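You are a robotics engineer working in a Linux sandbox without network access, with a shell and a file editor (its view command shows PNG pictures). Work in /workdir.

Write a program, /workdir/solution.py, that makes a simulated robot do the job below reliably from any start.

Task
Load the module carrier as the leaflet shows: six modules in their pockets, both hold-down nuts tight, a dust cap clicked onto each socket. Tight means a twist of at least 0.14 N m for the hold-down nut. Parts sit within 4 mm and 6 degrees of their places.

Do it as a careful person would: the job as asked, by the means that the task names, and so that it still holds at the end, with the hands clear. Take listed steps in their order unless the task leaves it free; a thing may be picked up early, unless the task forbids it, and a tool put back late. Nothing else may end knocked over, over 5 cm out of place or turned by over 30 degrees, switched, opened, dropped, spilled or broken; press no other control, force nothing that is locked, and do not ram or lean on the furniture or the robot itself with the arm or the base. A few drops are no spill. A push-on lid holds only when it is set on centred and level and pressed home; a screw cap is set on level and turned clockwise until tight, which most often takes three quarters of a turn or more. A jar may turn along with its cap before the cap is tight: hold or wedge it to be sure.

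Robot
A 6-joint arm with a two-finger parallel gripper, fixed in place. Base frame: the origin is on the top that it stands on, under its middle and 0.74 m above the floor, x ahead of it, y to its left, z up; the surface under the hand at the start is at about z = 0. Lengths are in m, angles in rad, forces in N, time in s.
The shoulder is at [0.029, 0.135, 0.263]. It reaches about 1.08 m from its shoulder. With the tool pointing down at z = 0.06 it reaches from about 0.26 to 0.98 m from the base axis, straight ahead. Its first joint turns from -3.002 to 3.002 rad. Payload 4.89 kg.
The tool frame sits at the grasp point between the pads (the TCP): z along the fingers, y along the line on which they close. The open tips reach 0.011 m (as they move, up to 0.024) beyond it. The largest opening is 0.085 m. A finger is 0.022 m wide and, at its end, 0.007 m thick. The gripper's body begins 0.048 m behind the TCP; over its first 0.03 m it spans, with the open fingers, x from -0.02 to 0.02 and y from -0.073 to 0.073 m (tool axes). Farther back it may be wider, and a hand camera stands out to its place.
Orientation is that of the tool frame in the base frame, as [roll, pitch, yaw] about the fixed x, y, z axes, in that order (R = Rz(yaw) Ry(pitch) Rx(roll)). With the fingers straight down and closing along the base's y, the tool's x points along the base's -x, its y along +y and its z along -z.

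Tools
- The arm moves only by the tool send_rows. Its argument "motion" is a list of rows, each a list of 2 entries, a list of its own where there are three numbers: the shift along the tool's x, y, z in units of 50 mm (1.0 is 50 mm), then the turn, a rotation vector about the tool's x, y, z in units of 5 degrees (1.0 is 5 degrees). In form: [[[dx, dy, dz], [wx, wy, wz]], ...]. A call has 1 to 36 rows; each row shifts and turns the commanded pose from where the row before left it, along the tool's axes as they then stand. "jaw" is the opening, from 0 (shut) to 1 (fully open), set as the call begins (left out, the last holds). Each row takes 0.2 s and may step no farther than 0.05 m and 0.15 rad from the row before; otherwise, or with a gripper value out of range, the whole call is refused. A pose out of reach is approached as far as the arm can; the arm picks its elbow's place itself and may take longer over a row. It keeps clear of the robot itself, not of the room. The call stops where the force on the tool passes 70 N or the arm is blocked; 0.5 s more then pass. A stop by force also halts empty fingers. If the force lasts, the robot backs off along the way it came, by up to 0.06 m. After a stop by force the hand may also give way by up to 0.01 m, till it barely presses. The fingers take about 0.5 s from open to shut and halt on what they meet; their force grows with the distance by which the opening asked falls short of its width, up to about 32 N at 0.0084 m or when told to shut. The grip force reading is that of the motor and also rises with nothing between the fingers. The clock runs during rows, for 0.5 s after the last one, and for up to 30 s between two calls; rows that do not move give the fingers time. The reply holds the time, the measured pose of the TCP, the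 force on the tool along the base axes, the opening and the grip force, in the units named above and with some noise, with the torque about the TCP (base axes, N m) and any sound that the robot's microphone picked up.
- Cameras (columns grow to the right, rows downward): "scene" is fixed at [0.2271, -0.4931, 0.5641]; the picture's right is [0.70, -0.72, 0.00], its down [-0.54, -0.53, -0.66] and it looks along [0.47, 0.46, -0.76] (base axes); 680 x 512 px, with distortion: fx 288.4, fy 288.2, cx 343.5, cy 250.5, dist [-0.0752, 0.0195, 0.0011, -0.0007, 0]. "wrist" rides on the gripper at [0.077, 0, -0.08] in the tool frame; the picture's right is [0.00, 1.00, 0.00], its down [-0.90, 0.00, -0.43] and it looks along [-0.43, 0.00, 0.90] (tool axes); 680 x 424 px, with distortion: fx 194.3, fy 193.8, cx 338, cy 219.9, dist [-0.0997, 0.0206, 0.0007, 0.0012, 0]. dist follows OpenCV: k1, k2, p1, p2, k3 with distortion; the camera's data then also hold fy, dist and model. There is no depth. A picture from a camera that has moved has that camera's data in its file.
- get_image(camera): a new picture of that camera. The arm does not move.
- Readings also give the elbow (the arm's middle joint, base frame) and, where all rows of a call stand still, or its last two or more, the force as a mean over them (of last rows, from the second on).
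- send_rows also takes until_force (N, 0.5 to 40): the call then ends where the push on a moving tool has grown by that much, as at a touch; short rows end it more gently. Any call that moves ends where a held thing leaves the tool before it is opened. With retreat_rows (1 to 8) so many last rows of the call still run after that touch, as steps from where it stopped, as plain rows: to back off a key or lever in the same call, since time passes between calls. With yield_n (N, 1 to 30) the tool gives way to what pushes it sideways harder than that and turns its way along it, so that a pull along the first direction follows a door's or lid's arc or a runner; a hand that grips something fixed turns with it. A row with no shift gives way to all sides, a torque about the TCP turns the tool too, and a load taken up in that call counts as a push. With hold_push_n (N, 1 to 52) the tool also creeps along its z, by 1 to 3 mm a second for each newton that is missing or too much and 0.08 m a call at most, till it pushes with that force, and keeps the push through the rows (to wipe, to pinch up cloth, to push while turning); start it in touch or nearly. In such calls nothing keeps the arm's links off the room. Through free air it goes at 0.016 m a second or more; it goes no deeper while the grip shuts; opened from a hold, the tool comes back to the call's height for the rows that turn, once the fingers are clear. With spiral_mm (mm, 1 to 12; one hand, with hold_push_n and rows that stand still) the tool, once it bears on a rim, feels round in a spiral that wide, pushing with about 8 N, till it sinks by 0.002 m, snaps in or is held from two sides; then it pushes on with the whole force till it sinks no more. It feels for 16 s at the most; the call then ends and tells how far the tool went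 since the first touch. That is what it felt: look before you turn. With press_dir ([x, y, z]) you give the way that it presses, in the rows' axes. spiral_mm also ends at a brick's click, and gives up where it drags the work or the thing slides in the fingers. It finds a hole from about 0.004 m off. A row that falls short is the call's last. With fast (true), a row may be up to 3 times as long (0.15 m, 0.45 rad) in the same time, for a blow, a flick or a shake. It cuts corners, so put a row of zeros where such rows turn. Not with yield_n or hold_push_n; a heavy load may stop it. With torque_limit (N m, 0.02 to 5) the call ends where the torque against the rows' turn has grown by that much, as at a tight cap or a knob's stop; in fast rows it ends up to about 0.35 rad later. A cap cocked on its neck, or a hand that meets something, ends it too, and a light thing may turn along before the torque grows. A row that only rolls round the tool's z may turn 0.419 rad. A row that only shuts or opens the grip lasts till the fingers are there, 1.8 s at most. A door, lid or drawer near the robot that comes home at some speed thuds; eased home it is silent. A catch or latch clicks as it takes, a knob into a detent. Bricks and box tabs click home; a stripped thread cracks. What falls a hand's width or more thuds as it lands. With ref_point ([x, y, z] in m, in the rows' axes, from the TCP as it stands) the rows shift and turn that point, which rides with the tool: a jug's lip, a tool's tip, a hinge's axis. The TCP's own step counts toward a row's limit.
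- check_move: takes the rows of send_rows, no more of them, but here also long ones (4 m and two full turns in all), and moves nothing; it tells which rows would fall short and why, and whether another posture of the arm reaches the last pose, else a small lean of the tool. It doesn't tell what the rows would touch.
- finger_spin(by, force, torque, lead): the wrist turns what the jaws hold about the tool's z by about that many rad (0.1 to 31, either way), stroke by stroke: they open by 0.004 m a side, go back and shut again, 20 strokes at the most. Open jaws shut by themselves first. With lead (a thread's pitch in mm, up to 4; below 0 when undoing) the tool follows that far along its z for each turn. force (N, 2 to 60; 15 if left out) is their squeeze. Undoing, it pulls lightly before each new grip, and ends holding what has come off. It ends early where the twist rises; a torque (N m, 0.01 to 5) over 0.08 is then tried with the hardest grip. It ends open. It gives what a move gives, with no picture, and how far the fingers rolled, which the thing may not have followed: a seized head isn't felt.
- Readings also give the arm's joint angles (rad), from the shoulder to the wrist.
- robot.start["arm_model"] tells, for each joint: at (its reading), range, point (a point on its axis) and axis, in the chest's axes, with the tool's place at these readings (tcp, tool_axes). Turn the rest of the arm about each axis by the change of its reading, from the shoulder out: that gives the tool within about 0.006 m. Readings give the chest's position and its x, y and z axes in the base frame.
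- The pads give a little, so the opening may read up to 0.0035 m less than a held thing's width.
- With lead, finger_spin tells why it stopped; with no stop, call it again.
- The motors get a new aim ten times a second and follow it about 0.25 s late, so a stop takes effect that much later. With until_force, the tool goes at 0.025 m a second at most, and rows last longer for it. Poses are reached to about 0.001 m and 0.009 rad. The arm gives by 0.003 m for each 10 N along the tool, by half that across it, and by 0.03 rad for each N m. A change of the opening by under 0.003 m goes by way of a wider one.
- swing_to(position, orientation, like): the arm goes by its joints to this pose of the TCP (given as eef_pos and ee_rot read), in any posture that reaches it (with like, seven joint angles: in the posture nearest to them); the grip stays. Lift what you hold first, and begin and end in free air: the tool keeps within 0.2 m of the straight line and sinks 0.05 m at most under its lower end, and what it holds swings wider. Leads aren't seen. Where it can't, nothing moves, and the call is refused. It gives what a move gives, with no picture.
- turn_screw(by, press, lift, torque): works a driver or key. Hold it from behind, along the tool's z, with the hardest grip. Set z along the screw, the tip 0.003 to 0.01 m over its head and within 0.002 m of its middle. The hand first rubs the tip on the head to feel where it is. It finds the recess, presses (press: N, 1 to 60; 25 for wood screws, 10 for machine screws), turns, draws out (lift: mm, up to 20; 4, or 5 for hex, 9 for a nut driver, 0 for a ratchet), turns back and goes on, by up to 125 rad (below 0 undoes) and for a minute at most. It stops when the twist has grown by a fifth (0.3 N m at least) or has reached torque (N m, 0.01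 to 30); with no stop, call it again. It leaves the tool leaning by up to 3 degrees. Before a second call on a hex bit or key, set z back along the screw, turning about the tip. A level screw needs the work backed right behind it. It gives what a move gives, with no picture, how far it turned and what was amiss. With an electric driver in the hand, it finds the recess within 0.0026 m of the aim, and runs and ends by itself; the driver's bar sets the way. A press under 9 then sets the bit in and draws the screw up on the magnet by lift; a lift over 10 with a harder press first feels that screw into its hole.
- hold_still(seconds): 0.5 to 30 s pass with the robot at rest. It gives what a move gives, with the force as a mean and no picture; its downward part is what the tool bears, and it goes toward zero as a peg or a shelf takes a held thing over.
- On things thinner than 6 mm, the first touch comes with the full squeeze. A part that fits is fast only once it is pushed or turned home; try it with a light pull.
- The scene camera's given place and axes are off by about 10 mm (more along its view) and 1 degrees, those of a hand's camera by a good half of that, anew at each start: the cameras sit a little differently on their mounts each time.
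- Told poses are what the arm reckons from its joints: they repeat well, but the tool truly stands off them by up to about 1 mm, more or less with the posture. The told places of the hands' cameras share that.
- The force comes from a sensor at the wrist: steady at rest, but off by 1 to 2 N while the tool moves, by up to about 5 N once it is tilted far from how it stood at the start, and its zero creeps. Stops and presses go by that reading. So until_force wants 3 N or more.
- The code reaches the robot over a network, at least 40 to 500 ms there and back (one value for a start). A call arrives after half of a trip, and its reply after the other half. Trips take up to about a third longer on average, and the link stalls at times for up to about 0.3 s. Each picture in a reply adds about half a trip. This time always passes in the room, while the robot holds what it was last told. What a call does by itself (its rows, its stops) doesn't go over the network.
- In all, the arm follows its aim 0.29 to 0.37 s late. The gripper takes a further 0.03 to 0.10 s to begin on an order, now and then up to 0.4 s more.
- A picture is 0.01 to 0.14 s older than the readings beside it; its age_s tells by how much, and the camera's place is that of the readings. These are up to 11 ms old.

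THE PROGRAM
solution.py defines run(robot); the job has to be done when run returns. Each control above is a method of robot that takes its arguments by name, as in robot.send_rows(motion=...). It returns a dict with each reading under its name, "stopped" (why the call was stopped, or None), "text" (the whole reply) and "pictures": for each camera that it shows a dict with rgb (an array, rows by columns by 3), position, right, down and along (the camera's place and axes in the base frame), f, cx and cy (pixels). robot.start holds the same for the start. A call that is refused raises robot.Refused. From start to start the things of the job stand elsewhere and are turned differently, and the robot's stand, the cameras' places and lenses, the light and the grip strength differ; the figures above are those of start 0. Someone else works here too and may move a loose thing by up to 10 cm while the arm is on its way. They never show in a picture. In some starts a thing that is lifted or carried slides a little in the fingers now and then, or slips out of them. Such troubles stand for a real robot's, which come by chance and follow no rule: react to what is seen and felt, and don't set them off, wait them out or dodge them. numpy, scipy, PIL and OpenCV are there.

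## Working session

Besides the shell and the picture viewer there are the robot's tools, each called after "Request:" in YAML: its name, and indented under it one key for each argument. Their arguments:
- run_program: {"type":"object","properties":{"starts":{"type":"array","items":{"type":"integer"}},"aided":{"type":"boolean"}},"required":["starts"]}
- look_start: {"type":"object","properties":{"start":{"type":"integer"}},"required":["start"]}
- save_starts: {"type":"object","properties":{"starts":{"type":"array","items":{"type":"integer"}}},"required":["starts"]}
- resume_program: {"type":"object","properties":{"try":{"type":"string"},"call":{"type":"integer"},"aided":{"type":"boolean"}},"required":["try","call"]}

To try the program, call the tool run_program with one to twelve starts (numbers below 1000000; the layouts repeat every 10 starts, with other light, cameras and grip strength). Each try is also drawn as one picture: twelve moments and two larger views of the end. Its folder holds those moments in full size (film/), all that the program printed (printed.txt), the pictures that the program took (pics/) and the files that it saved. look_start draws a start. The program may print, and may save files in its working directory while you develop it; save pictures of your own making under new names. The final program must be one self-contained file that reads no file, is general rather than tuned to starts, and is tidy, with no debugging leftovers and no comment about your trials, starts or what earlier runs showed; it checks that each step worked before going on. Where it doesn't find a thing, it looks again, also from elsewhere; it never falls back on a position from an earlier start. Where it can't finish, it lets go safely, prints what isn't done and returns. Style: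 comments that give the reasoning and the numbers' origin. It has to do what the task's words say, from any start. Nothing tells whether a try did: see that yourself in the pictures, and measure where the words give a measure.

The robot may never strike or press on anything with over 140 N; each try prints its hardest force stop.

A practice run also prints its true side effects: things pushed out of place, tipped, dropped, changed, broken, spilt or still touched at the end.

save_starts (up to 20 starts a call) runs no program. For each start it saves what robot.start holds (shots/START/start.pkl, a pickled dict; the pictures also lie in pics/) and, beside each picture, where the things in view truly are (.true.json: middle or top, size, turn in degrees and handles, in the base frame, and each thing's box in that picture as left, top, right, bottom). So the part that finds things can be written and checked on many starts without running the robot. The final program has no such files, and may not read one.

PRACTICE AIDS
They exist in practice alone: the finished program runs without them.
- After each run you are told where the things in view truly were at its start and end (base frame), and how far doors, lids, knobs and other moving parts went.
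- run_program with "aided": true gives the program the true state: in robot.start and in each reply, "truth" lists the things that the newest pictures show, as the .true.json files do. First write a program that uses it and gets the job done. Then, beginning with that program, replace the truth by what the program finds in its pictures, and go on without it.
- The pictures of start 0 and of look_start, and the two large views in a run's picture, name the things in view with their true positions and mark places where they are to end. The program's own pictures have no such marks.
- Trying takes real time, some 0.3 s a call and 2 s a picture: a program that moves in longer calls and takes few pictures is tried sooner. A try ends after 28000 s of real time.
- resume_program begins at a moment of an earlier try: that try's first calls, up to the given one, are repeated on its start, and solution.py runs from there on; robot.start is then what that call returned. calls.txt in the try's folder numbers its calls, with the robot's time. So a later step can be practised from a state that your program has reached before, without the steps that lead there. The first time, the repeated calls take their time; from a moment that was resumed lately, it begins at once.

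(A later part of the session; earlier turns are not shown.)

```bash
        """The pose of the part in its place, or None if it does not show there
        within the task's 4 mm and 6 degrees. A nut may be anywhere on its thread."""
        seat = place.pose(self.carrier)
        model, spread, guesses = place.model, LYING, round_about(seat, 2 * MM)[:5]
        if model is MODULE:
            model, spread = SEATED, RESTING
        if model is NUT:
            spread, guesses = THREADED, [shift(0, 0, z * MM) @ seat for z in (0, -4, 4, -8)]
        pose, score = best_fit(view, model, guesses, spread, self.screens(but=place) + list(screens), 3 * MM)
        miss = offset(seat, pose) * (1, 1, 0.4 if model is NUT else 1, 1, 1, 1)
        if score > 0.5 and np.linalg.norm(miss[:3]) < 4 * MM and np.linalg.norm(miss[3:]) < 6 * DEG:
            return pose
        return None

    def aim(self, view, place, screens=()):
        """The pose of a place, measured in this picture."""
        self.track_carrier(view, screens)
        if place.under:
            pose = self.seated(view, place.under, screens)
            if pose is None:
                raise Trouble(f"{place.under.name} does not show in its pocket")
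            place.under.seat = inv(self.carrier) @ pose
        pose = place.pose(self.carrier)
        return level(pose, pose[2, 3])
E
cat > src/p7_plan.py <<'E'


# ------------------------------------------------ choosing a part and a grip

CARRY_HEIGHT = 0.066  # just clear of the loaded carrier, so that a slip is a short fall

# What to do next with a part. "put": into its place, turned by goal; "park": down
# on the table at goal; "drag" and "tip": move the hand to goal in a rough grip.
Plan = collections.namedtuple("Plan", "action part grip tool goal")


def cheapest(options):
    return [option[1:] for option in sorted(options, key=lambda option: option[0])]


def awkward(spots):
    """How far spots (x, y) are from the middle of the arm's reach."""
    return np.abs(np.linalg.norm(spots - SHOULDER[:2], axis=-1) - 0.58)


class Planner:
    def __init__(self, arm, scene):
        self.arm, self.scene = arm, scene

    def clear(self, poses, grip, low):
        """Whether the open hand fits at the poses; the first is the one that it works at."""
        balls = hand_balls(grip.opening)
        return fits(poses, balls, self.scene.tall, low + [TABLE]) and self.arm.reaches(poses[0], balls)

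    def can_take(self, part, grip, tool, but=None):
        poses = [tool @ shift(0, 0, -back) for back in (0, 0.015, 0.04, 0.07)]
        own = placed(part.model.solids, part.pose, -2 if part.fallen else 0)
        return self.clear(poses, grip, self.scene.low(part.pose, but or part) + own)

    def can_put(self, tool, grip, bottom, but=None):
        poses = [shift(0, 0, rise) @ tool for rise in (0, 0.015, CARRY_HEIGHT - bottom)]
        return self.clear(poses + [tool @ APPROACH], grip, self.scene.low(tool, but))

    def lead(self, tool):
        """The grip that the hand already stands over is kept unless another is clearly better."""
        return 1.5 * self.arm.near(tool @ APPROACH, 0.02, 0.2)

    def endings(self, place):
        """(cost, grip, turn) for the ways to put a part in its place, best first.
        The camera sees most when it stands over the carrier."""
        seat, found = place.pose(self.scene.carrier), []
        for grip in GRIPS[place.model]:
            if abs(grip.lean) < UPRIGHT:
                tools = [(seat @ same @ grip.tool, same) for same in SAME[place.model]]
                options = [(grip.cost + 20 * apart(tool @ MOUNT, self.scene.carrier)
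                            + 0.1 * abs(stance(tool)[5]), grip, same) for tool, same in tools]
                found += sorted(options, key=lambda option: option[0])[:4]
        return sorted(found, key=lambda option: option[0])

    def free_poses(self, part):
        """Level poses at clear spots of the table within easy reach, the nearest first."""
        scene = self.scene
        outline = cv2.convexHull(np.float32(scene.table))
        spots = grid(scene.carrier[:2, 3], 0.6, 0.02)
        spots = spots[awkward(spots) < 0.24]
        for solid in scene.low(but=part) + scene.tall + STAND:
            spots = spots[solid.distance(np.c_[spots, np.full(len(spots), 0.01)]) > part.model.radius + 0.02]
        spots = [spot for spot in spots if cv2.pointPolygonTest(outline, tuple(spot), True) > -0.01]
        spots.sort(key=lambda spot: np.linalg.norm(spot - part.middle[:2]))
        picked = []
        for spot in spots:
            if len(picked) < 10 and all(np.linalg.norm(spot - other) > 0.05 for other in picked):
                picked.append(spot)
        return [flat(*spot, yaw_of(part.pose) + k * 30 * DEG)
                for spot in picked for k in (0, 1, -1, 2, -2, 3, -3, 4, -4, 5, -5, 6)]

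    def parking(self, part, grip, next_grips):
        """A pose on the table at which the part can go from this grip to one of the next."""
        for goal in self.free_poses(part):
            if self.can_put(goal @ grip.tool, grip, 0, part) and any(
                    self.can_take(Part(part.model, goal), other, goal @ other.tool, part)
                    for other in next_grips):
                return goal
        return None

    def proper(self, parts, place):
        """A part goes straight to its place if one grip suits both ends, and
        else by way of the table."""
        seat = place.pose(self.scene.carrier)
        endings = self.endings(place)

        @functools.cache
        def can_end(k):
            _, grip, same = endings[k]
            return self.can_put(seat @ same @ grip.tool, grip, seat[2, 3])

        can_take = functools.cache(lambda part, grip: self.can_take(part, grip, part.pose @ grip.tool))
        options = []
        for part in parts:
            costs = {grip: apart(part.pose, seat) - self.lead(part.pose @ grip.tool) for grip in GRIPS[part.model]}
            options += [(costs[grip] + cost, part, grip, k) for k, (cost, grip, _) in enumerate(endings)]
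            options += [(costs[grip] + endings[0][0] + 8 + grip.cost, part, grip, None) for grip in costs]
        for part, grip, k in cheapest(options):
            if k is not None:
                if can_end(k) and can_take(part, grip):
                    return Plan("put", part, grip, part.pose @ grip.tool, endings[k][2])
            elif can_take(part, grip):
                good = itertools.islice(filter(can_end, range(len(endings))), 4)
                goal = self.parking(part, grip, [endings[k][1] for k in good])
                if goal is not None:
                    return Plan("park", part, grip, part.pose @ grip.tool, goal)
        return None

    def dragging(self, part):
        """Slide a part over the table toward the middle of the arm's reach."""
        scene = self.scene
        others = scene.low(part.pose, part)
        points = apply(part.pose, part.model.hull)

        def room(step):
            return min(solid.distance(points + step).min() for solid in others + scene.tall + STAND)

        steps = [flat(0, 0, k * 15 * DEG)[:3, 0] * length for length in (0.07, 0.035) for k in range(24)]
        steps = [step for step in steps if awkward(part.middle[:2] + step[:2]) < awkward(part.middle[:2]) - 0.015
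                 and min(room(step * share) for share in (0.25, 0.5, 0.75, 1)) > min(room(0), 2 * MM) - MM]
        steps.sort(key=lambda step: awkward(part.middle[:2] + step[:2]))
        options = [(grip.cost - self.lead(part.pose @ grip.tool), grip) for grip in DRAGS[part.model]]
        for grip, in cheapest(options):
            tool = part.pose @ grip.tool
            if steps and self.can_take(part, grip, tool):
                for step in steps:
                    goal = shift(*step) @ tool
                    if self.clear([goal, shift(*step / 2) @ tool, goal @ APPROACH], grip, others):
                        return Plan("drag", part, grip, tool, goal)
        return None

    def tipping(self, part):
        """Take a fallen cap or nut to a free spot, and tip it toward upright by up
        to a quarter turn, as much as the hand can; it then drops onto its base."""
        model, tilt = part.model, tilt_of(part.pose)
        # Among the components the fingers can come down only to the carrier's top.
        on_carrier = CARRIER.solids[0].at(self.scene.carrier).distance(part.middle * (1, 1, 0)) < 0
        base = flat(*part.middle[:2], yaw_of(part.pose), max(model.lowest(part.pose), on_carrier * CARRIER_TOP))
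        if tilt < 45 * DEG:
            choices, tips = GRIPS[model], (0,)
        else:
            width = 2 * model.solids[0].half[0] / MM + 4
            choices, tips = grips((0, 0), 1.5, [(90, width, 0), (-90, width, 0)]), (90, 75, 60)
        spots = self.free_poses(part)
        for tip in tips:
            for grip, in cheapest([(grip.cost - self.lead(base @ grip.tool), grip) for grip in choices]):
                hand = turn(-EX * tip * DEG) @ grip.tool
                if hand[2, 2] > -0.45 or not self.can_take(part, grip, base @ grip.tool):
                    continue
                balls = hand_balls(grip.opening, apply(inv(base @ grip.tool) @ part.pose, model.hull))
                height = 8 * MM - (apply(hand, balls[:, :3])[:, 2] - balls[:, 3]).min()
                for spot in spots:
                    goal = shift(0, 0, height) @ spot @ hand
                    if self.can_put(goal, grip, 0.02, part):
                        return Plan("tip", part, grip, base @ grip.tool, goal)
        return None

    def plan(self, place):
        """The next thing to do for a place. Fallen parts go first: they may be in the way."""
        parts = [part for part in self.scene.loose if part.model is place.model]
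        if not parts:
            raise Trouble(f"no {place.model.name} was found")
        fallen = [part for part in parts if part.fallen]
        lying = [part for part in parts if not part.fallen]
        attempts = itertools.chain(
            (self.proper([part], place) if part.model is MODULE else self.tipping(part) for part in fallen),
            (self.proper(group, place) for group in [lying]), map(self.dragging, lying))
        for plan in attempts:
            if plan:
                return plan
        raise Trouble(f"no {place.model.name} can be gripped")
E
rm src/p7_job.py; cat > src/p8_job.py <<'E'


# ----------------------------------------------------------------- the job

TWIST = 0.2  # N m: the 0.14 that is asked, and a margin for the wrist sensor
TRIES = 8  # for each step of the leaflet


class Held:
    """A part in the fingers; pose is in the tool frame, width the reading when it was gripped."""

    def __init__(self, model, grip, pose, width):
        self.model, self.grip, self.pose, self.width = model, grip, pose, width

    def points(self):
        return apply(self.pose, self.model.point[::4])


class Job:
    def __init__(self, robot):
        self.arm = Arm(robot)
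        self.scene = Scene(self.arm)
        self.planner = Planner(self.arm, self.scene)
        self.held = None

    def go(self, pose, opening=None):
        load = self.held.points() if self.held else ()
        self.arm.travel(pose, self.scene.tall, self.scene.low(), load, opening)

    def holding(self):
        return self.held is not None and self.arm.opening > self.held.width - 3 * MM

    # Picking up

    def approach(self, place):
        """Stand over a part that a fresh picture shows where it was expected."""
        arm, scene = self.arm, self.scene
        for looks in range(10):
            if not any(part.model is place.model for part in scene.loose):
                scene.survey([place.model])
            plan = self.planner.plan(place)
            above = plan.tool @ APPROACH
            if looks and arm.near(above, 0.02, 0.2) and abs(arm.opening - plan.grip.opening) < 4 * MM:
                return plan
            self.go(above, plan.grip.opening)
            scene.notice(scene.picture(), plan.part.middle[:2], 0.16)
        raise Trouble(f"the {place.model.name} does not stay put")

    def reach_down(self, tool):
        """Bring the open fingers round a part; tells if they met something."""
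        self.arm.move(tool @ shift(0, 0, -0.04))
        return self.arm.feel(tool, 7)

    def lift(self):
        """Up to the carrying height; under the stand's plate there is room for less."""
        arm, held = self.arm, self.held
        balls = hand_balls(arm.opening, held.points())
        rises = [rise for rise in (CARRY_HEIGHT - held.model.lowest(arm.tool @ held.pose), 0.03)
                 if fits([shift(0, 0, rise) @ arm.tool], balls, self.scene.tall, [TABLE])]
        arm.rise(max(rises + [0.012]))

    def take(self, plan):
        arm, scene, part, grip = self.arm, self.scene, plan.part, plan.grip
        if self.reach_down(plan.tool):
            raise Trouble(f"the fingers met something on the way to the {part.model.name}")
        arm.jaws(0)
        # The pads give, so the opening reads up to 3.5 mm under the width.
        if not -4.5 * MM < arm.opening - grip.width < 2.5 * MM:
            raise Trouble(f"the fingers missed the {part.model.name}")
        # The pads have centred the part and turned it square to them.
        view = scene.picture()
        guess = arm.tool @ inv(grip.tool)
        spread = np.where(np.r_[grip.pinch, 0, 0, 1], (0.3 * MM,) * 3 + (0.005,) * 3, FREE if part.fallen else LYING)
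        pose, score = best_fit(view, part.model, round_about(guess if part.fallen else level(guess), 3 * MM),
                               spread, scene.leaflet)
        if score < FOUND:
            raise Trouble(f"the {part.model.name} does not show between the fingers")
        scene.loose.remove(part)
        self.held = Held(part.model, grip, inv(arm.tool) @ pose, arm.opening)
        self.lift()

    def shove(self, plan):
        """Drag a part or tip it upright, in a grip that need not be exact."""
        arm, part = self.arm, plan.part
        if self.reach_down(plan.tool):
            arm.move(arm.tool @ shift(0, 0, -0.7 * MM))
        arm.jaws(0)
        if arm.opening < 3 * MM:
            raise Trouble(f"the fingers missed the {part.model.name}")
        self.scene.loose.remove(part)
        self.held = Held(part.model, plan.grip, inv(arm.tool) @ part.pose, arm.opening)
        if plan.action == "drag":
            arm.feel(plan.goal @ inv(plan.tool) @ arm.tool, 12)
        else:
            self.lift()
            self.go(shift(0, 0, CARRY_HEIGHT - 0.02) @ plan.goal)
            arm.move(shift(0, 0, 8 * MM) @ plan.goal)
            arm.feel(shift(0, 0, -15 * MM) @ plan.goal, 4)
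        self.let_go()
        self.find_dropped(part.model, arm.tool @ inv(APPROACH))

    # Putting down

    def check_hold(self, view):
        """Measure the part in the fingers. It can slide down between the pads,
        and a module's weight can make it sag about their line."""
        held, tool, screens = self.held, self.arm.tool, self.scene.leaflet
        if not self.holding():
            raise Trouble(f"the {held.model.name} slipped out of the fingers")
        pose = tool @ held.pose
        slides = [shift(0, 0, -slide * MM) for slide in (0, 4, 8, 12)]
        seen, score = best_fit(view, held.model, [slide @ pose for slide in slides], SLID, screens)
        if held.model is MODULE and score < 0.75:
            pinch = held.grip.pinch
            spread = np.r_[np.where(pinch, 0.5 * MM, 8 * MM), np.where(pinch, 0.2, 0.01)]
            guesses = [slide @ tool @ turn(EY * sag * DEG) @ held.pose
                       for sag in (0, 8, -8, 16, -16) for slide in slides]
            sagged, better = best_fit(view, MODULE, guesses, spread, screens)
            if better > score + 0.1:
                seen, score = sagged, better
        if score < FOUND:
            raise Trouble(f"the {held.model.name} does not show between the fingers")
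        # Light and background shift these fits by a millimetre or so.
        change = offset(pose, seen)
        if np.linalg.norm(change[:3]) > 2 * MM or np.linalg.norm(change[3:]) > 1.2 * DEG:
            held.pose = inv(tool) @ seen

    def hover(self, goal, mouth, aim):
        """Bring the held part to just above the mouth of a goal; aim measures the goal anew."""
        arm, held = self.arm, self.held
        for _ in range(6):
            if apart(arm.tool @ held.pose, goal) > 0.02:
                self.go(shift(0, 0, CARRY_HEIGHT - goal[2, 3]) @ goal @ inv(held.pose))
            view = self.scene.picture()
            self.check_hold(view)
            goal = aim(view, placed(held.model.solids, arm.tool @ held.pose))
            above = shift(0, 0, mouth + 6 * MM) @ goal @ inv(held.pose)
            if arm.near(above, 2 * MM, 1.5 * DEG):
                return goal
            if not fits([above], hand_balls(arm.opening), self.scene.tall, self.scene.low(goal)):
                raise Trouble(f"the {held.model.name} hangs too crooked to be put in")
            if apart(arm.tool @ held.pose, goal) <= 0.02:
                # First across, then down, so that it stays clear of its neighbours.
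                across = shift(0, 0, max(0, self.short_of(goal) - mouth - 6 * MM)) @ above
                arm.follow(arm.line(across, 0.02) + arm.line(above, 0.02, across))
        raise Trouble(f"the {held.model.name} does not hang still")

    def short_of(self, goal):
        return (self.arm.tool @ self.held.pose - goal)[2, 3]

    def lower(self, goal, mouth):
        """Set the held part down by touch."""
        arm, tool = self.arm, goal @ inv(self.held.pose)
        arm.move(shift(0, 0, mouth + 3 * MM) @ tool)
        arm.feel(shift(0, 0, -3 * MM) @ tool, 5)
        if not self.holding():
            raise Trouble(f"the {self.held.model.name} slipped out of the fingers")

    def let_go(self):
        opening, self.held = self.held.grip.opening, None
        self.arm.jaws(opening)
        self.arm.move(self.arm.tool @ APPROACH, 0.015)

    def park(self, goal):
        self.hover(goal, 4 * MM, lambda view, screens: goal)
        self.lower(goal, 4 * MM)
        self.scene.loose.append(Part(self.held.model, goal))
        self.let_go()

    def put(self, place, same):
        arm, scene = self.arm, self.scene
        for _ in range(3):
            goal = self.hover(place.pose(scene.carrier) @ same, place.mouth,
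                              lambda view, screens: scene.aim(view, place, screens) @ same)
            arm.clicked = False
            self.lower(goal, place.mouth)
            if self.short_of(goal) > 3 * MM and place.model is not MODULE and not arm.clicked:
                # A cap or nut has under 1 mm of play: feel round for the fit.
                arm.send([STILL] * 3, hold_push_n=10, spiral_mm=3, press_dir=(-arm.tool[2, :3]).tolist())
            if place.model is CAP and (self.short_of(goal) < 3 * MM or arm.clicked):
                arm.feel(shift(0, 0, -8 * MM) @ arm.tool, 10)
                place.fastened = arm.clicked
            if self.short_of(goal) < 3 * MM or place.fastened:
                place.filled = True
                return self.let_go()
            arm.rise(max(place.mouth + 12 * MM - self.short_of(goal), 6 * MM), 0.01)
        raise Trouble(f"{place.name} does not go in")

    # Fastening

    def stand_over(self, place, choices, opening):
        """Go over a filled place for one of the grips; gives the tool pose, freshly measured."""
        seat = place.pose(self.scene.carrier)
        for grip, in cheapest([(grip.cost + abs(stance(seat @ grip.tool)[5] + 0.5), grip) for grip in choices]):
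            if self.planner.clear([seat @ grip.tool, seat @ grip.tool @ APPROACH], grip, []):
                self.go(seat @ grip.tool @ APPROACH, opening)
                return self.scene.aim(self.scene.picture(), place) @ grip.tool
        raise Trouble(f"{place.name} is out of reach")

    def tighten(self, place):
        """Run a nut down its six turns of 1 mm until the twist is reached."""
        arm, upright = self.arm, [grip for grip in GRIPS[NUT] if grip.lean == 0]
        if self.reach_down(self.stand_over(place, upright, upright[0].opening)):
            raise Trouble(f"the fingers met something on the way to {place.name}")
        for _ in range(5):
            reply = arm.read(arm.call("finger_spin", by=20, force=15, torque=TWIST, lead=1.0))
            if reply["stopped"]:
                break
        arm.move(arm.tool @ APPROACH, 0.015)
        self.confirm(place)
        if "twist" not in str(reply["stopped"]) or place.seat[2, 3] > CARRIER_TOP + NUT_START / 2:
            raise Trouble(f"{place.name} is not tight")

    def press(self, place):
        """Press a cap that has not clicked home with the shut fingertips on its rib."""
        tips = grips((0, 0), CAP_RIB[1][2], [(0, 0, 0), (180, 0, 0)])
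        tool = self.stand_over(place, [grip for grip in tips if abs(grip.lean) < UPRIGHT], 1 * MM)
        self.arm.move(shift(0, 0, 15 * MM) @ tool)
        self.arm.feel(shift(0, 0, -12 * MM) @ tool, 20)
        self.arm.move(tool @ APPROACH, 0.015)
        self.confirm(place)

    def confirm(self, place):
        """Look whether the part sits in its place; if not, it counts as dropped."""
        scene = self.scene
        view = scene.picture()
        scene.aim(view, place)
        pose = scene.seated(view, place)
        if pose is None:
            view = scene.look_at(place.pose(scene.carrier)[:2, 3], 0.1, wrap(stance(self.arm.tool)[5] + 1.5))
            scene.aim(view, place)
            pose = scene.seated(view, place)
        if pose is None:
            place.filled = place.fastened = False
            scene.drops = [(place.model, place.pose(scene.carrier)[:2, 3])]
            raise Trouble(f"{place.name} does not show in its place")
        if place.model is NUT:
            place.seat = shift(0, 0, (pose - place.pose(scene.carrier))[2, 3]) @ place.seat

    # The steps, and what to do when one fails

    def fill(self, place):
        for _ in range(6):
            plan = self.approach(place)
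            if plan.action in ("drag", "tip"):
                self.shove(plan)
                continue
            self.take(plan)
            if plan.action == "put":
                return self.put(place, plan.goal)
            self.park(plan.goal)
        raise Trouble(f"no {place.model.name} could be brought into a good grip")

    def step(self, place):
        if not place.filled:
            self.fill(place)
        self.confirm(place)
        if place.model is NUT:
            self.tighten(place)
        elif place.model is CAP and not place.fastened:
            self.press(place)
        place.done = True

    def find_dropped(self, model, pose):
        """Look for a part that left the fingers about there, from up to four sides."""
        scene, spot = self.scene, pose[:2, 3]
        scene.drops = [(model, spot)]
        roll = stance(self.arm.tool)[5]
        for turns in (0, 1, 0.5, 1.5):
            scene.notice(scene.look_at(spot, 0.12, wrap(roll + turns * np.pi)), spot, 0.2)
            if not scene.lacking(model):
                return

    def set_aside(self):
        """Put what the fingers hold down on a free spot of the table."""
        held = self.held
        goal = self.planner.parking(Part(held.model, self.arm.tool @ held.pose), held.grip, GRIPS[held.model])
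        if goal is None:
            raise Trouble(f"no room to put the {held.model.name} down")
        self.go(shift(0, 0, CARRY_HEIGHT) @ goal @ inv(held.pose))
        self.arm.move(shift(0, 0, 0.025) @ goal @ inv(held.pose))
        self.arm.feel(shift(0, 0, -5 * MM) @ goal @ inv(held.pose), 4)
        self.let_go()

    def recover(self, place):
        """After a trouble: empty the hand, back off, and see how things lie now."""
        arm, scene = self.arm, self.scene
        arm.send([STILL] * 3)
        dropped = self.held is not None
        if self.holding():
            self.set_aside()
            return self.find_dropped(place.model, arm.tool @ inv(APPROACH))
        self.held, pose = None, arm.tool
        arm.jaws(min(arm.opening + FINGER_PLAY, FULL_OPENING))
        if pose[2, 3] < 0.1:
            arm.move(pose @ APPROACH, 0.015)
        seat = place.pose(scene.carrier)
        if dropped and apart(pose, seat) < 0.07:
            # It may have fallen right into its place.
            view = scene.look_at(seat[:2, 3], 0.1)
            scene.aim(view, place)
            place.filled = scene.seated(view, place) is not None
        if not place.filled and (dropped or scene.lacking(place.model)):
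            self.find_dropped(place.model, pose)
        elif not place.filled:
            scene.notice(scene.look_at(pose[:2, 3], 0.15), pose[:2, 3], 0.2)

    def work_at(self, place):
        for attempt in range(TRIES):
            try:
                if attempt:
                    self.recover(place)
                return self.step(place)
            except Trouble as trouble:
                print(f"{place.name}: {trouble}")

    def do(self):
        """Follow the leaflet; gives the names of the steps that are not done."""
        scene = self.scene
        scene.get_bearings()
        scene.survey([MODULE, NUT, CAP])
        for place in scene.places:
            self.work_at(place)
            if not place.done:
                break
        return [place.name for place in scene.places if not place.done]

    def withdraw(self):
        """Leave nothing in the fingers, and the hand clear above the work."""
        arm = self.arm
        if self.holding():
            try:
                self.set_aside()
            except Trouble:
                arm.feel(shift(0, 0, -arm.tool[2, 3]) @ arm.tool, 4)
                self.let_go()
        if arm.tool[2, 3] < 0.16:
            arm.move(arm.tool @ APPROACH)


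def run(robot):
    job = Job(robot)
    try:
        left = job.do()
        print("Not done: " + ", ".join(left) if left else "The carrier is loaded.")
    except Trouble as trouble:
        print(f"Nothing is done: {trouble}")
    try:
        job.withdraw()
    except Trouble as trouble:
        print(f"The hand is not clear: {trouble}")
E
python3 - <<'E'
s=open('/workdir/src/p3_vision.py').read()
s=s.replace("FALLEN = np","THREADED = np.array([0.15 * MM, 0.15 * MM, 8 * MM, 0.002, 0.002, 0.002])\nFALLEN = np")
open('/workdir/src/p3_vision.py','w').write(s)
E
dev/mk.sh; python3 -m pyflakes dev/sol.py; wc dev/sol.py
```

```text
 1772 11021 84541 dev/sol.py
python3.13: No module named pyflakes
```

```bash
cd /workdir; ls; wc -l src/*; cat src/p1_geometry.py src/p2_models.py
```

```text
dev
pics
runs
shots
solution.py
src
start0
  148 src/p1_geometry.py
  204 src/p2_models.py
  289 src/p3_vision.py
  246 src/p4_arm.py
   55 src/p5_grips.py
  308 src/p6_scene.py
  171 src/p7_plan.py
  351 src/p8_job.py
 1772 total
"""Load the module carrier: six modules, two hold-down nuts, six dust caps.

The hand camera is first calibrated on the carrier. Each part is then found
in a survey, measured close up by fitting its edges, gripped, measured again
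in the fingers next to its place, put in by touch, and checked. Parts that
lie too near or too far for an upright hand are first brought within reach.

Lengths are in m and angles in rad; a pose is a 4 x 4 matrix. Sizes of parts
are written in mm and were measured by multi-view fits in hand pictures.
"""
import collections
import functools
import itertools

import cv2
import numpy as np
from scipy.optimize import least_squares
from scipy.spatial.transform import Rotation

MM = 1e-3
DEG = np.pi / 180
EX, EY, EZ = np.eye(3)


class Trouble(Exception):
    """A step did not work; the caller looks again and retries or gives up."""


# ---------------------------------------------------------------- geometry

def frame(rot=np.eye(3), pos=(0, 0, 0)):
    pose = np.eye(4)
    pose[:3, :3], pose[:3, 3] = rot, pos
    return pose


def shift(x, y, z):
    return frame(pos=(x, y, z))


def turn(rotvec):
    return frame(Rotation.from_rotvec(rotvec).as_matrix())


def flat(x, y, yaw, z=0.0):
    return shift(x, y, z) @ turn(EZ * yaw)


def inv(pose):
    return frame(pose[:3, :3].T, -pose[:3, :3].T @ pose[:3, 3])


def apply(pose, points):
    return np.asarray(points) @ pose[:3, :3].T + pose[:3, 3]


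def nudge(six):
    """The pose of a shift (first three) and a rotation vector (last three)."""
    return shift(*six[:3]) @ turn(six[3:])


def offset(a, b):
    """Shift and rotation vector that lead from pose a to b, in a's axes."""
    step = inv(a) @ b
    return np.r_[step[:3, 3], Rotation.from_matrix(step[:3, :3]).as_rotvec()]


def unit(v):
    return v / np.maximum(np.linalg.norm(v, axis=-1, keepdims=True), 1e-12)


def wrap(angle):
    return (angle + np.pi) % (2 * np.pi) - np.pi


def yaw_of(pose):
    return np.arctan2(pose[1, 0], pose[0, 0])


def tilt_of(pose):
    return np.arccos(np.clip(pose[2, 2], -1, 1))


def level(pose, z=0.0):
    return flat(pose[0, 3], pose[1, 3], yaw_of(pose), z)


def apart(a, b):
    """Distance of two poses as seen from above."""
    return np.linalg.norm(a[:2, 3] - b[:2, 3])


class Solid:
    """A box from corner lo to hi (mm), or the upright cylinder inside it."""

    def __init__(self, lo, hi, round_=False, pose=np.eye(4)):
        self.lo, self.hi = np.minimum(lo, hi), np.maximum(lo, hi)
        self.round, self.pose = round_, pose
        self.middle, self.half = (self.lo + self.hi) * MM / 2, (self.hi - self.lo) * MM / 2

    def at(self, pose, grow=0):
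        return Solid(self.lo - grow, self.hi + grow, self.round, pose @ self.pose)

    def local(self, points):
        return (points - self.pose[:3, 3]) @ self.pose[:3, :3] - self.middle

    def distance(self, points):
        """Distance of points from the surface, below zero inside."""
        p = self.local(points)
        d = np.abs(p) - self.half
        if self.round:
            rim = np.hypot(p[..., 0], p[..., 1]) - self.half[0]
            d = np.stack([rim, d[..., 2]], -1)
        return np.linalg.norm(np.maximum(d, 0), axis=-1) + np.minimum(d.max(-1), 0)

    def crossed(self, eye, points, grow=0.0, upto=1.0):
        """Which sight lines pass through it within upto times their length."""
        start = self.local(eye)
        way = self.local(points) - start
        way = np.where(np.abs(way) < 1e-9, 1e-9, way)
        half = self.half + grow
        a, b = (-half - start) / way, (half - start) / way
        enter, leave = np.minimum(a, b).max(-1), np.maximum(a, b).min(-1)
        if self.round:
            square = (way[..., :2] ** 2).sum(-1)
            nearest = -(way[..., :2] * start[..., :2]).sum(-1) / square
            miss = (start[..., :2] ** 2).sum(-1) - half[0] ** 2
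            chord = np.sqrt(np.maximum(nearest ** 2 - miss / square, 0))
            enter = np.maximum(enter, nearest - chord)
            leave = np.minimum(leave, nearest + chord)
        return (enter < leave) & (enter < upto) & (leave > 0)


def cylinder(radius, z0, z1, x=0, y=0):
    return Solid((x - radius, y - radius, z0), (x + radius, y + radius, z1), True)


def placed(solids, pose, grow=0):
    return [solid.at(pose, grow) for solid in solids]


def hidden(solids, eye, points, grow=0.0, upto=1.0):
    out = np.zeros(np.broadcast(eye, points).shape[:-1], bool)
    for solid in solids:
        out |= solid.crossed(eye, points, grow, upto)
    return out


# ------------------------------------------------------------------ models

# Mixes of red, green and blue in which the different edges stand out.
GREY = np.array([1, 1, 1]) / 3
RED = np.array([1.0, 0, 0])
REDNESS = np.array([1, -0.5, -0.5])
YELLOWNESS = np.array([0.5, 0.5, -1])
GREENNESS = np.array([-1.0, 1, 0])


def rectangle(x, y, width, height):
    w, h = width / 2, height / 2
    return [(x - w, y - h), (x + w, y - h), (x + w, y + h), (x - w, y + h)]


def along_outline(corners, z, pitch):
    """Points along an anticlockwise outline and their outward normals."""
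    points, normals = [], []
    for a, b in zip(np.array(corners, float), np.roll(corners, -1, 0)):
        length = np.linalg.norm(b - a)
        trim = min(0.1 * length + 1, 5)  # blur rounds the corners
        count = max(2, round(length / pitch))
        for s in np.linspace(trim, length - trim, count):
            points.append([*(a + (b - a) * s / length), z])
            normals.append([b[1] - a[1], a[0] - b[0], 0])
    return np.array(points) * MM, unit(np.array(normals))


def along_circle(x, y, radius, z, count):
    angle = np.arange(count) * 2 * np.pi / count
    normals = np.c_[np.cos(angle), np.sin(angle), 0 * angle]
    return (normals * radius + (x, y, z)) * MM, normals


def mark(ring, mix, wall=0):
    """An edge on a level face, with more of mix inside the ring than outside.

    With wall = 1 it counts only where the wall under it faces the camera,
    with -1 only where that wall is turned away.
    """
    points, out = ring
    n = len(points)
    return dict(point=points, face=np.tile(EZ, (n, 1)), side=out,
                mix=np.tile(mix, (n, 1)), wall=np.full(n, wall), mark=np.ones(n, bool))


def rim(ring, face=EZ, wall=0):
    """An edge of the body, between the given face and the ring's wall."""
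    edges = mark(ring, GREY, wall)
    return dict(edges, face=np.tile(face, (len(ring[0]), 1)), mark=~edges["mark"])


def box_rims(lo, hi, pitch):
    """The edges of a box, counted only where they are its outline."""
    corners = [(lo[0], lo[1]), (hi[0], lo[1]), (hi[0], hi[1]), (lo[0], hi[1])]
    rims = [rim(along_outline(corners, hi[2], pitch), EZ, -1),
            rim(along_outline(corners, lo[2], pitch), -EZ, -1)]
    heights = np.linspace(lo[2], hi[2], 6)[1:-1]
    for (x, y), (face, side) in zip(corners, [(-EX, -EY), (EX, -EY), (EX, EY), (-EX, EY)]):
        points = np.array([(x, y, z) for z in heights]) * MM
        rims.append(rim((points, np.tile(side, (4, 1))), face, -1))
    return rims


class Model:
    """A thing's solids and edge samples; colour sets it off from the table."""

    def __init__(self, name, solids, edges, colour):
        self.name, self.solids, self.colour = name, solids, colour
        for key in edges[0]:
            setattr(self, key, np.concatenate([group[key] for group in edges]))
        self.hull = self.point[~self.mark]
        self.radius = np.hypot(self.hull[:, 0], self.hull[:, 1]).max()

    def lowest(self, pose):
        return apply(pose, self.hull)[:, 2].min()


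def pattern(step, half_width, half_height, patches, hue=2, pose=np.eye(4)):
    """Rough looks for searching: grid points (m), their colours, and the mixes
    that are compared: shade and two hues, weighted by hue.

    Each patch is (x, y, width, height, z, rgb); later ones cover earlier ones.
    """
    points, colours = [], []
    for x in np.arange(-half_width, half_width + 1, step):
        for y in np.arange(-half_height, half_height + 1, step):
            over = [p for p in patches if abs(x - p[0]) <= p[2] / 2 and abs(y - p[1]) <= p[3] / 2]
            if over:
                points.append((x, y, over[-1][4]))
                colours.append(np.ones(3) * over[-1][5])
    mixes = np.array([GREY, hue * GREENNESS, hue * YELLOWNESS], np.float32).T
    return apply(pose, np.array(points) * MM), np.array(colours), mixes


# The carrier is the same after a half turn. Its pockets leave a module 2.3 mm
# of play all round; the sockets point outward, as the leaflet shows.
CARRIER_TOP, POCKET_FLOOR, STUD_TOP = 22 * MM, 6 * MM, 39 * MM
POCKETS = [turn(EZ * half) @ shift(x * MM, 64 * MM, POCKET_FLOOR)
           for half in (0, np.pi) for x in (-103, 0, 103)]
STUDS = [shift(x * MM, 0, CARRIER_TOP) for x in (-51.5, 51.5)]
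POCKET_OUTLINE = [(-45.3, -58.3), (45.3, -58.3), (45.3, 20.3),
                  (13.2, 20.3), (13.2, 58.3), (-45.3, 58.3)]
CARRIER = Model(
    "carrier",
    [Solid((-162, -136, 0), (162, 136, 22)),
     cylinder(3, 22, 39, -51.5), cylinder(3, 22, 39, 51.5)],
    [rim(along_outline(rectangle(0, 0, 324, 272), 22, 9)),
     rim(along_outline(rectangle(0, 0, 324, 272), 0, 12), -EZ)]
    + [mark(along_outline(apply(pocket, np.c_[POCKET_OUTLINE, np.zeros(6)] * MM)[:, :2] / MM,
                          22, 16), -GREY, -1) for pocket in POCKETS],
    -GREY)


def carrier_looks(modules=0):
    """Dark on the pale table, with paler patches where modules lie."""
    return pattern(25, 175, 150, [(0, 0, 360, 310, 10, 1.0), (0, 0, 324, 272, 22, 0.35)]
                   + [(*apply(pocket, (0, -0.02, 0))[:2] / MM, 85, 73, 22, 0.7)
                      for pocket in POCKETS[:modules]])


# A module: an L-shaped board with a coil, a green dot, two chips, a label and
# the tall socket with its pale rim. The components reach up to 16 mm.
SOCKET = shift(-16 * MM, 43.4 * MM, 30 * MM)  # the middle of the socket's top
BOARD_OUTLINE = [(-42.7, -55.7), (42.7, -55.7), (42.7, 17.5),
                 (10.3, 17.5), (10.3, 55.7), (-42.7, 55.7)]
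# On the table its green sets it off; in a pocket it is brighter than the gap round it.
MODULE, SEATED = (Model(
    "module",
    [Solid((-42.7, -55.7, 0), (42.7, 17.5, 11)), Solid((-42.7, 17, 0), (10.3, 55.7, 11)),
     Solid((-39, 35.4, 11), (7, 51.4, 30))],
    [rim(along_outline(BOARD_OUTLINE, 11, 8)), rim(along_outline(BOARD_OUTLINE, 0, 16), -EZ),
     mark(along_circle(-25.8, -26.4, 7.3, 15.6, 18), RED),
     mark(along_circle(25.9, 1.6, 4.7, 16.3, 14), GREENNESS),
     mark(along_outline(rectangle(-12, 11.5, 22.2, 16.2), 14.5, 4), -GREY, -1),
     mark(along_outline(rectangle(-16, 43.4, 41.6, 11.7), 30.2, 3), -GREY),
     mark(along_outline(rectangle(-16, 43.4, 46.3, 16.3), 30.2, 3), GREY, 1)],
    colour) for colour in (YELLOWNESS, GREY))
BOARD_GREEN = (0.81, 0.85, 0.73)
MODULE_LOOKS = pattern(4, 48, 60, [
    (30, 42, 40, 40, 13, 0.93), (0, -19, 86, 74, 13, BOARD_GREEN),
    (-16, 30, 54, 26, 13, BOARD_GREEN), (-26, -26, 18, 18, 13, (0.45, 0.38, 0.3)),
    (-26, -26, 11, 11, 13, (0.62, 0.4, 0.25)), (26, 2, 10, 10, 13, (0.72, 0.95, 0.79)),
    (-12, 11.5, 22, 16, 13, 0.42), (0.5, -22, 8, 8, 13, 0.42), (28, -36, 16, 20, 13, 0.92),
    (-16, 43, 46, 16, 24, 0.32)], hue=5.5)  # glints change its shades, but hardly its hues

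# A cap: a box with a rib on top. Clicked home, it overlaps the socket by 8 mm.
CAP_BODY, CAP_RIB = ((-25.6, -10.5, 0.6), (25.6, 10.5, 10.7)), ((-13.8, -2.3, 10.7), (13.8, 2.3, 20.4))
CAP_SEAT = SOCKET @ shift(0, 0, -8 * MM)
CAP = Model("cap", [Solid(*CAP_BODY), Solid(*CAP_RIB)],
            box_rims(*CAP_BODY, 1.6) + box_rims(*CAP_RIB, 1.6), REDNESS)

# A nut: a wide flange and a knurled hub with an M6 hole (1 mm pitch).
NUT_START = 6.5 * MM  # it drops onto its stud to this far above where it is tight
NUT = Model(
    "nut", [cylinder(23.8, 0.4, 4.2), cylinder(13.5, 4.2, 22.3)],
    [rim(along_circle(0, 0, 23.8, 4.2, 48), wall=-1), rim(along_circle(0, 0, 23.8, 0.4, 48), -EZ),
     rim(along_circle(0, 0, 13.5, 22.3, 32)), mark(along_circle(0, 0, 3.2, 22.3, 12), -RED)],
    YELLOWNESS)

# Turns about its x axis in which a part that fell can lie: on a face, or on two edges.
RESTS = {MODULE: (0,), CAP: (0, 90, 130, 180), NUT: (0, 120, 180)}

# The leaflet: an A3 sheet that leans back by 27 degrees on a prop; its frame
# is in the middle of its lower edge. The patches are its title and drawings.
SHEET = turn(EX * 63 * DEG)
LEAFLET_SOLIDS = [Solid((-210, 0, -6), (210, 297, 0), pose=SHEET),
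                  Solid((-210, 55, 0), (210, 195, 110)), Solid((-210, 110, 0), (210, 170, 210))]
LEAFLET_LOOKS = pattern(14, 203, 140, [
    (x, y - 148, w, h, 0, shade) for x, y, w, h, shade in [
        (0, 148, 420, 297, 1.0), (-69, 283, 242, 18, 0.6), (-148, 191, 76, 50, 0.25),
        (-48, 190, 76, 50, 0.55), (52, 188, 76, 50, 0.5), (151, 186, 76, 50, 0.6),
        (-152, 53, 76, 50, 0.6), (-27, 72, 112, 74, 0.3), (125, 63, 122, 104, 0.3)]],
    pose=SHEET @ shift(0, 148 * MM, 0))
WALL = Solid((-2000, 210, 0), (2000, 700, 1500))  # the room ends behind the leaflet's prop

# The robot's own stand: plate, the column under it, the arm's foot on it, and
# the pole at its corner.
POLE = cylinder(28, 100, 1200, -85, -175)
STAND = [Solid((-120, -220, 70), (150, 132, 100)), cylinder(100, 0, 70, 15, 0),
         cylinder(74, 100, 200, 60, 0), cylinder(45, 100, 120, -85, -175), POLE]

# The hand camera's nominal pose in the tool frame, as the task tells it.
MOUNT = frame(np.array([(0, 1, 0), (-0.9026, 0, -0.4305), (-0.4305, 0, 0.9026)]).T,
              (0.0769, 0, -0.0801))


def tip_reach(opening):
    """How far the tips stand beyond the TCP: they swing on 57 mm links,
    from 11 mm when fully open to 24 mm when shut."""
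    return np.sqrt(0.057 ** 2 - (opening / 2 - 0.0062) ** 2) - 0.0327


def hand_solids(opening):
    """Pads, finger backs, links and palm in the tool frame: what hides things."""
    w, tip = opening / 2 / MM, tip_reach(opening) / MM
    solids = [Solid((-30, -75, -140), (22, 75, -48))]
    for s in (1, -1):
        solids += [Solid((-11, s * w, tip - 38), (11, s * (w + 7.5), tip - 1)),
                   Solid((-8, s * (w + 7), tip - 38), (8, s * (w + 15), tip - 7)),
                   Solid((-20, s * (w + 2), -50), (17, s * (w + 35), tip - 39))]
    return solids
```

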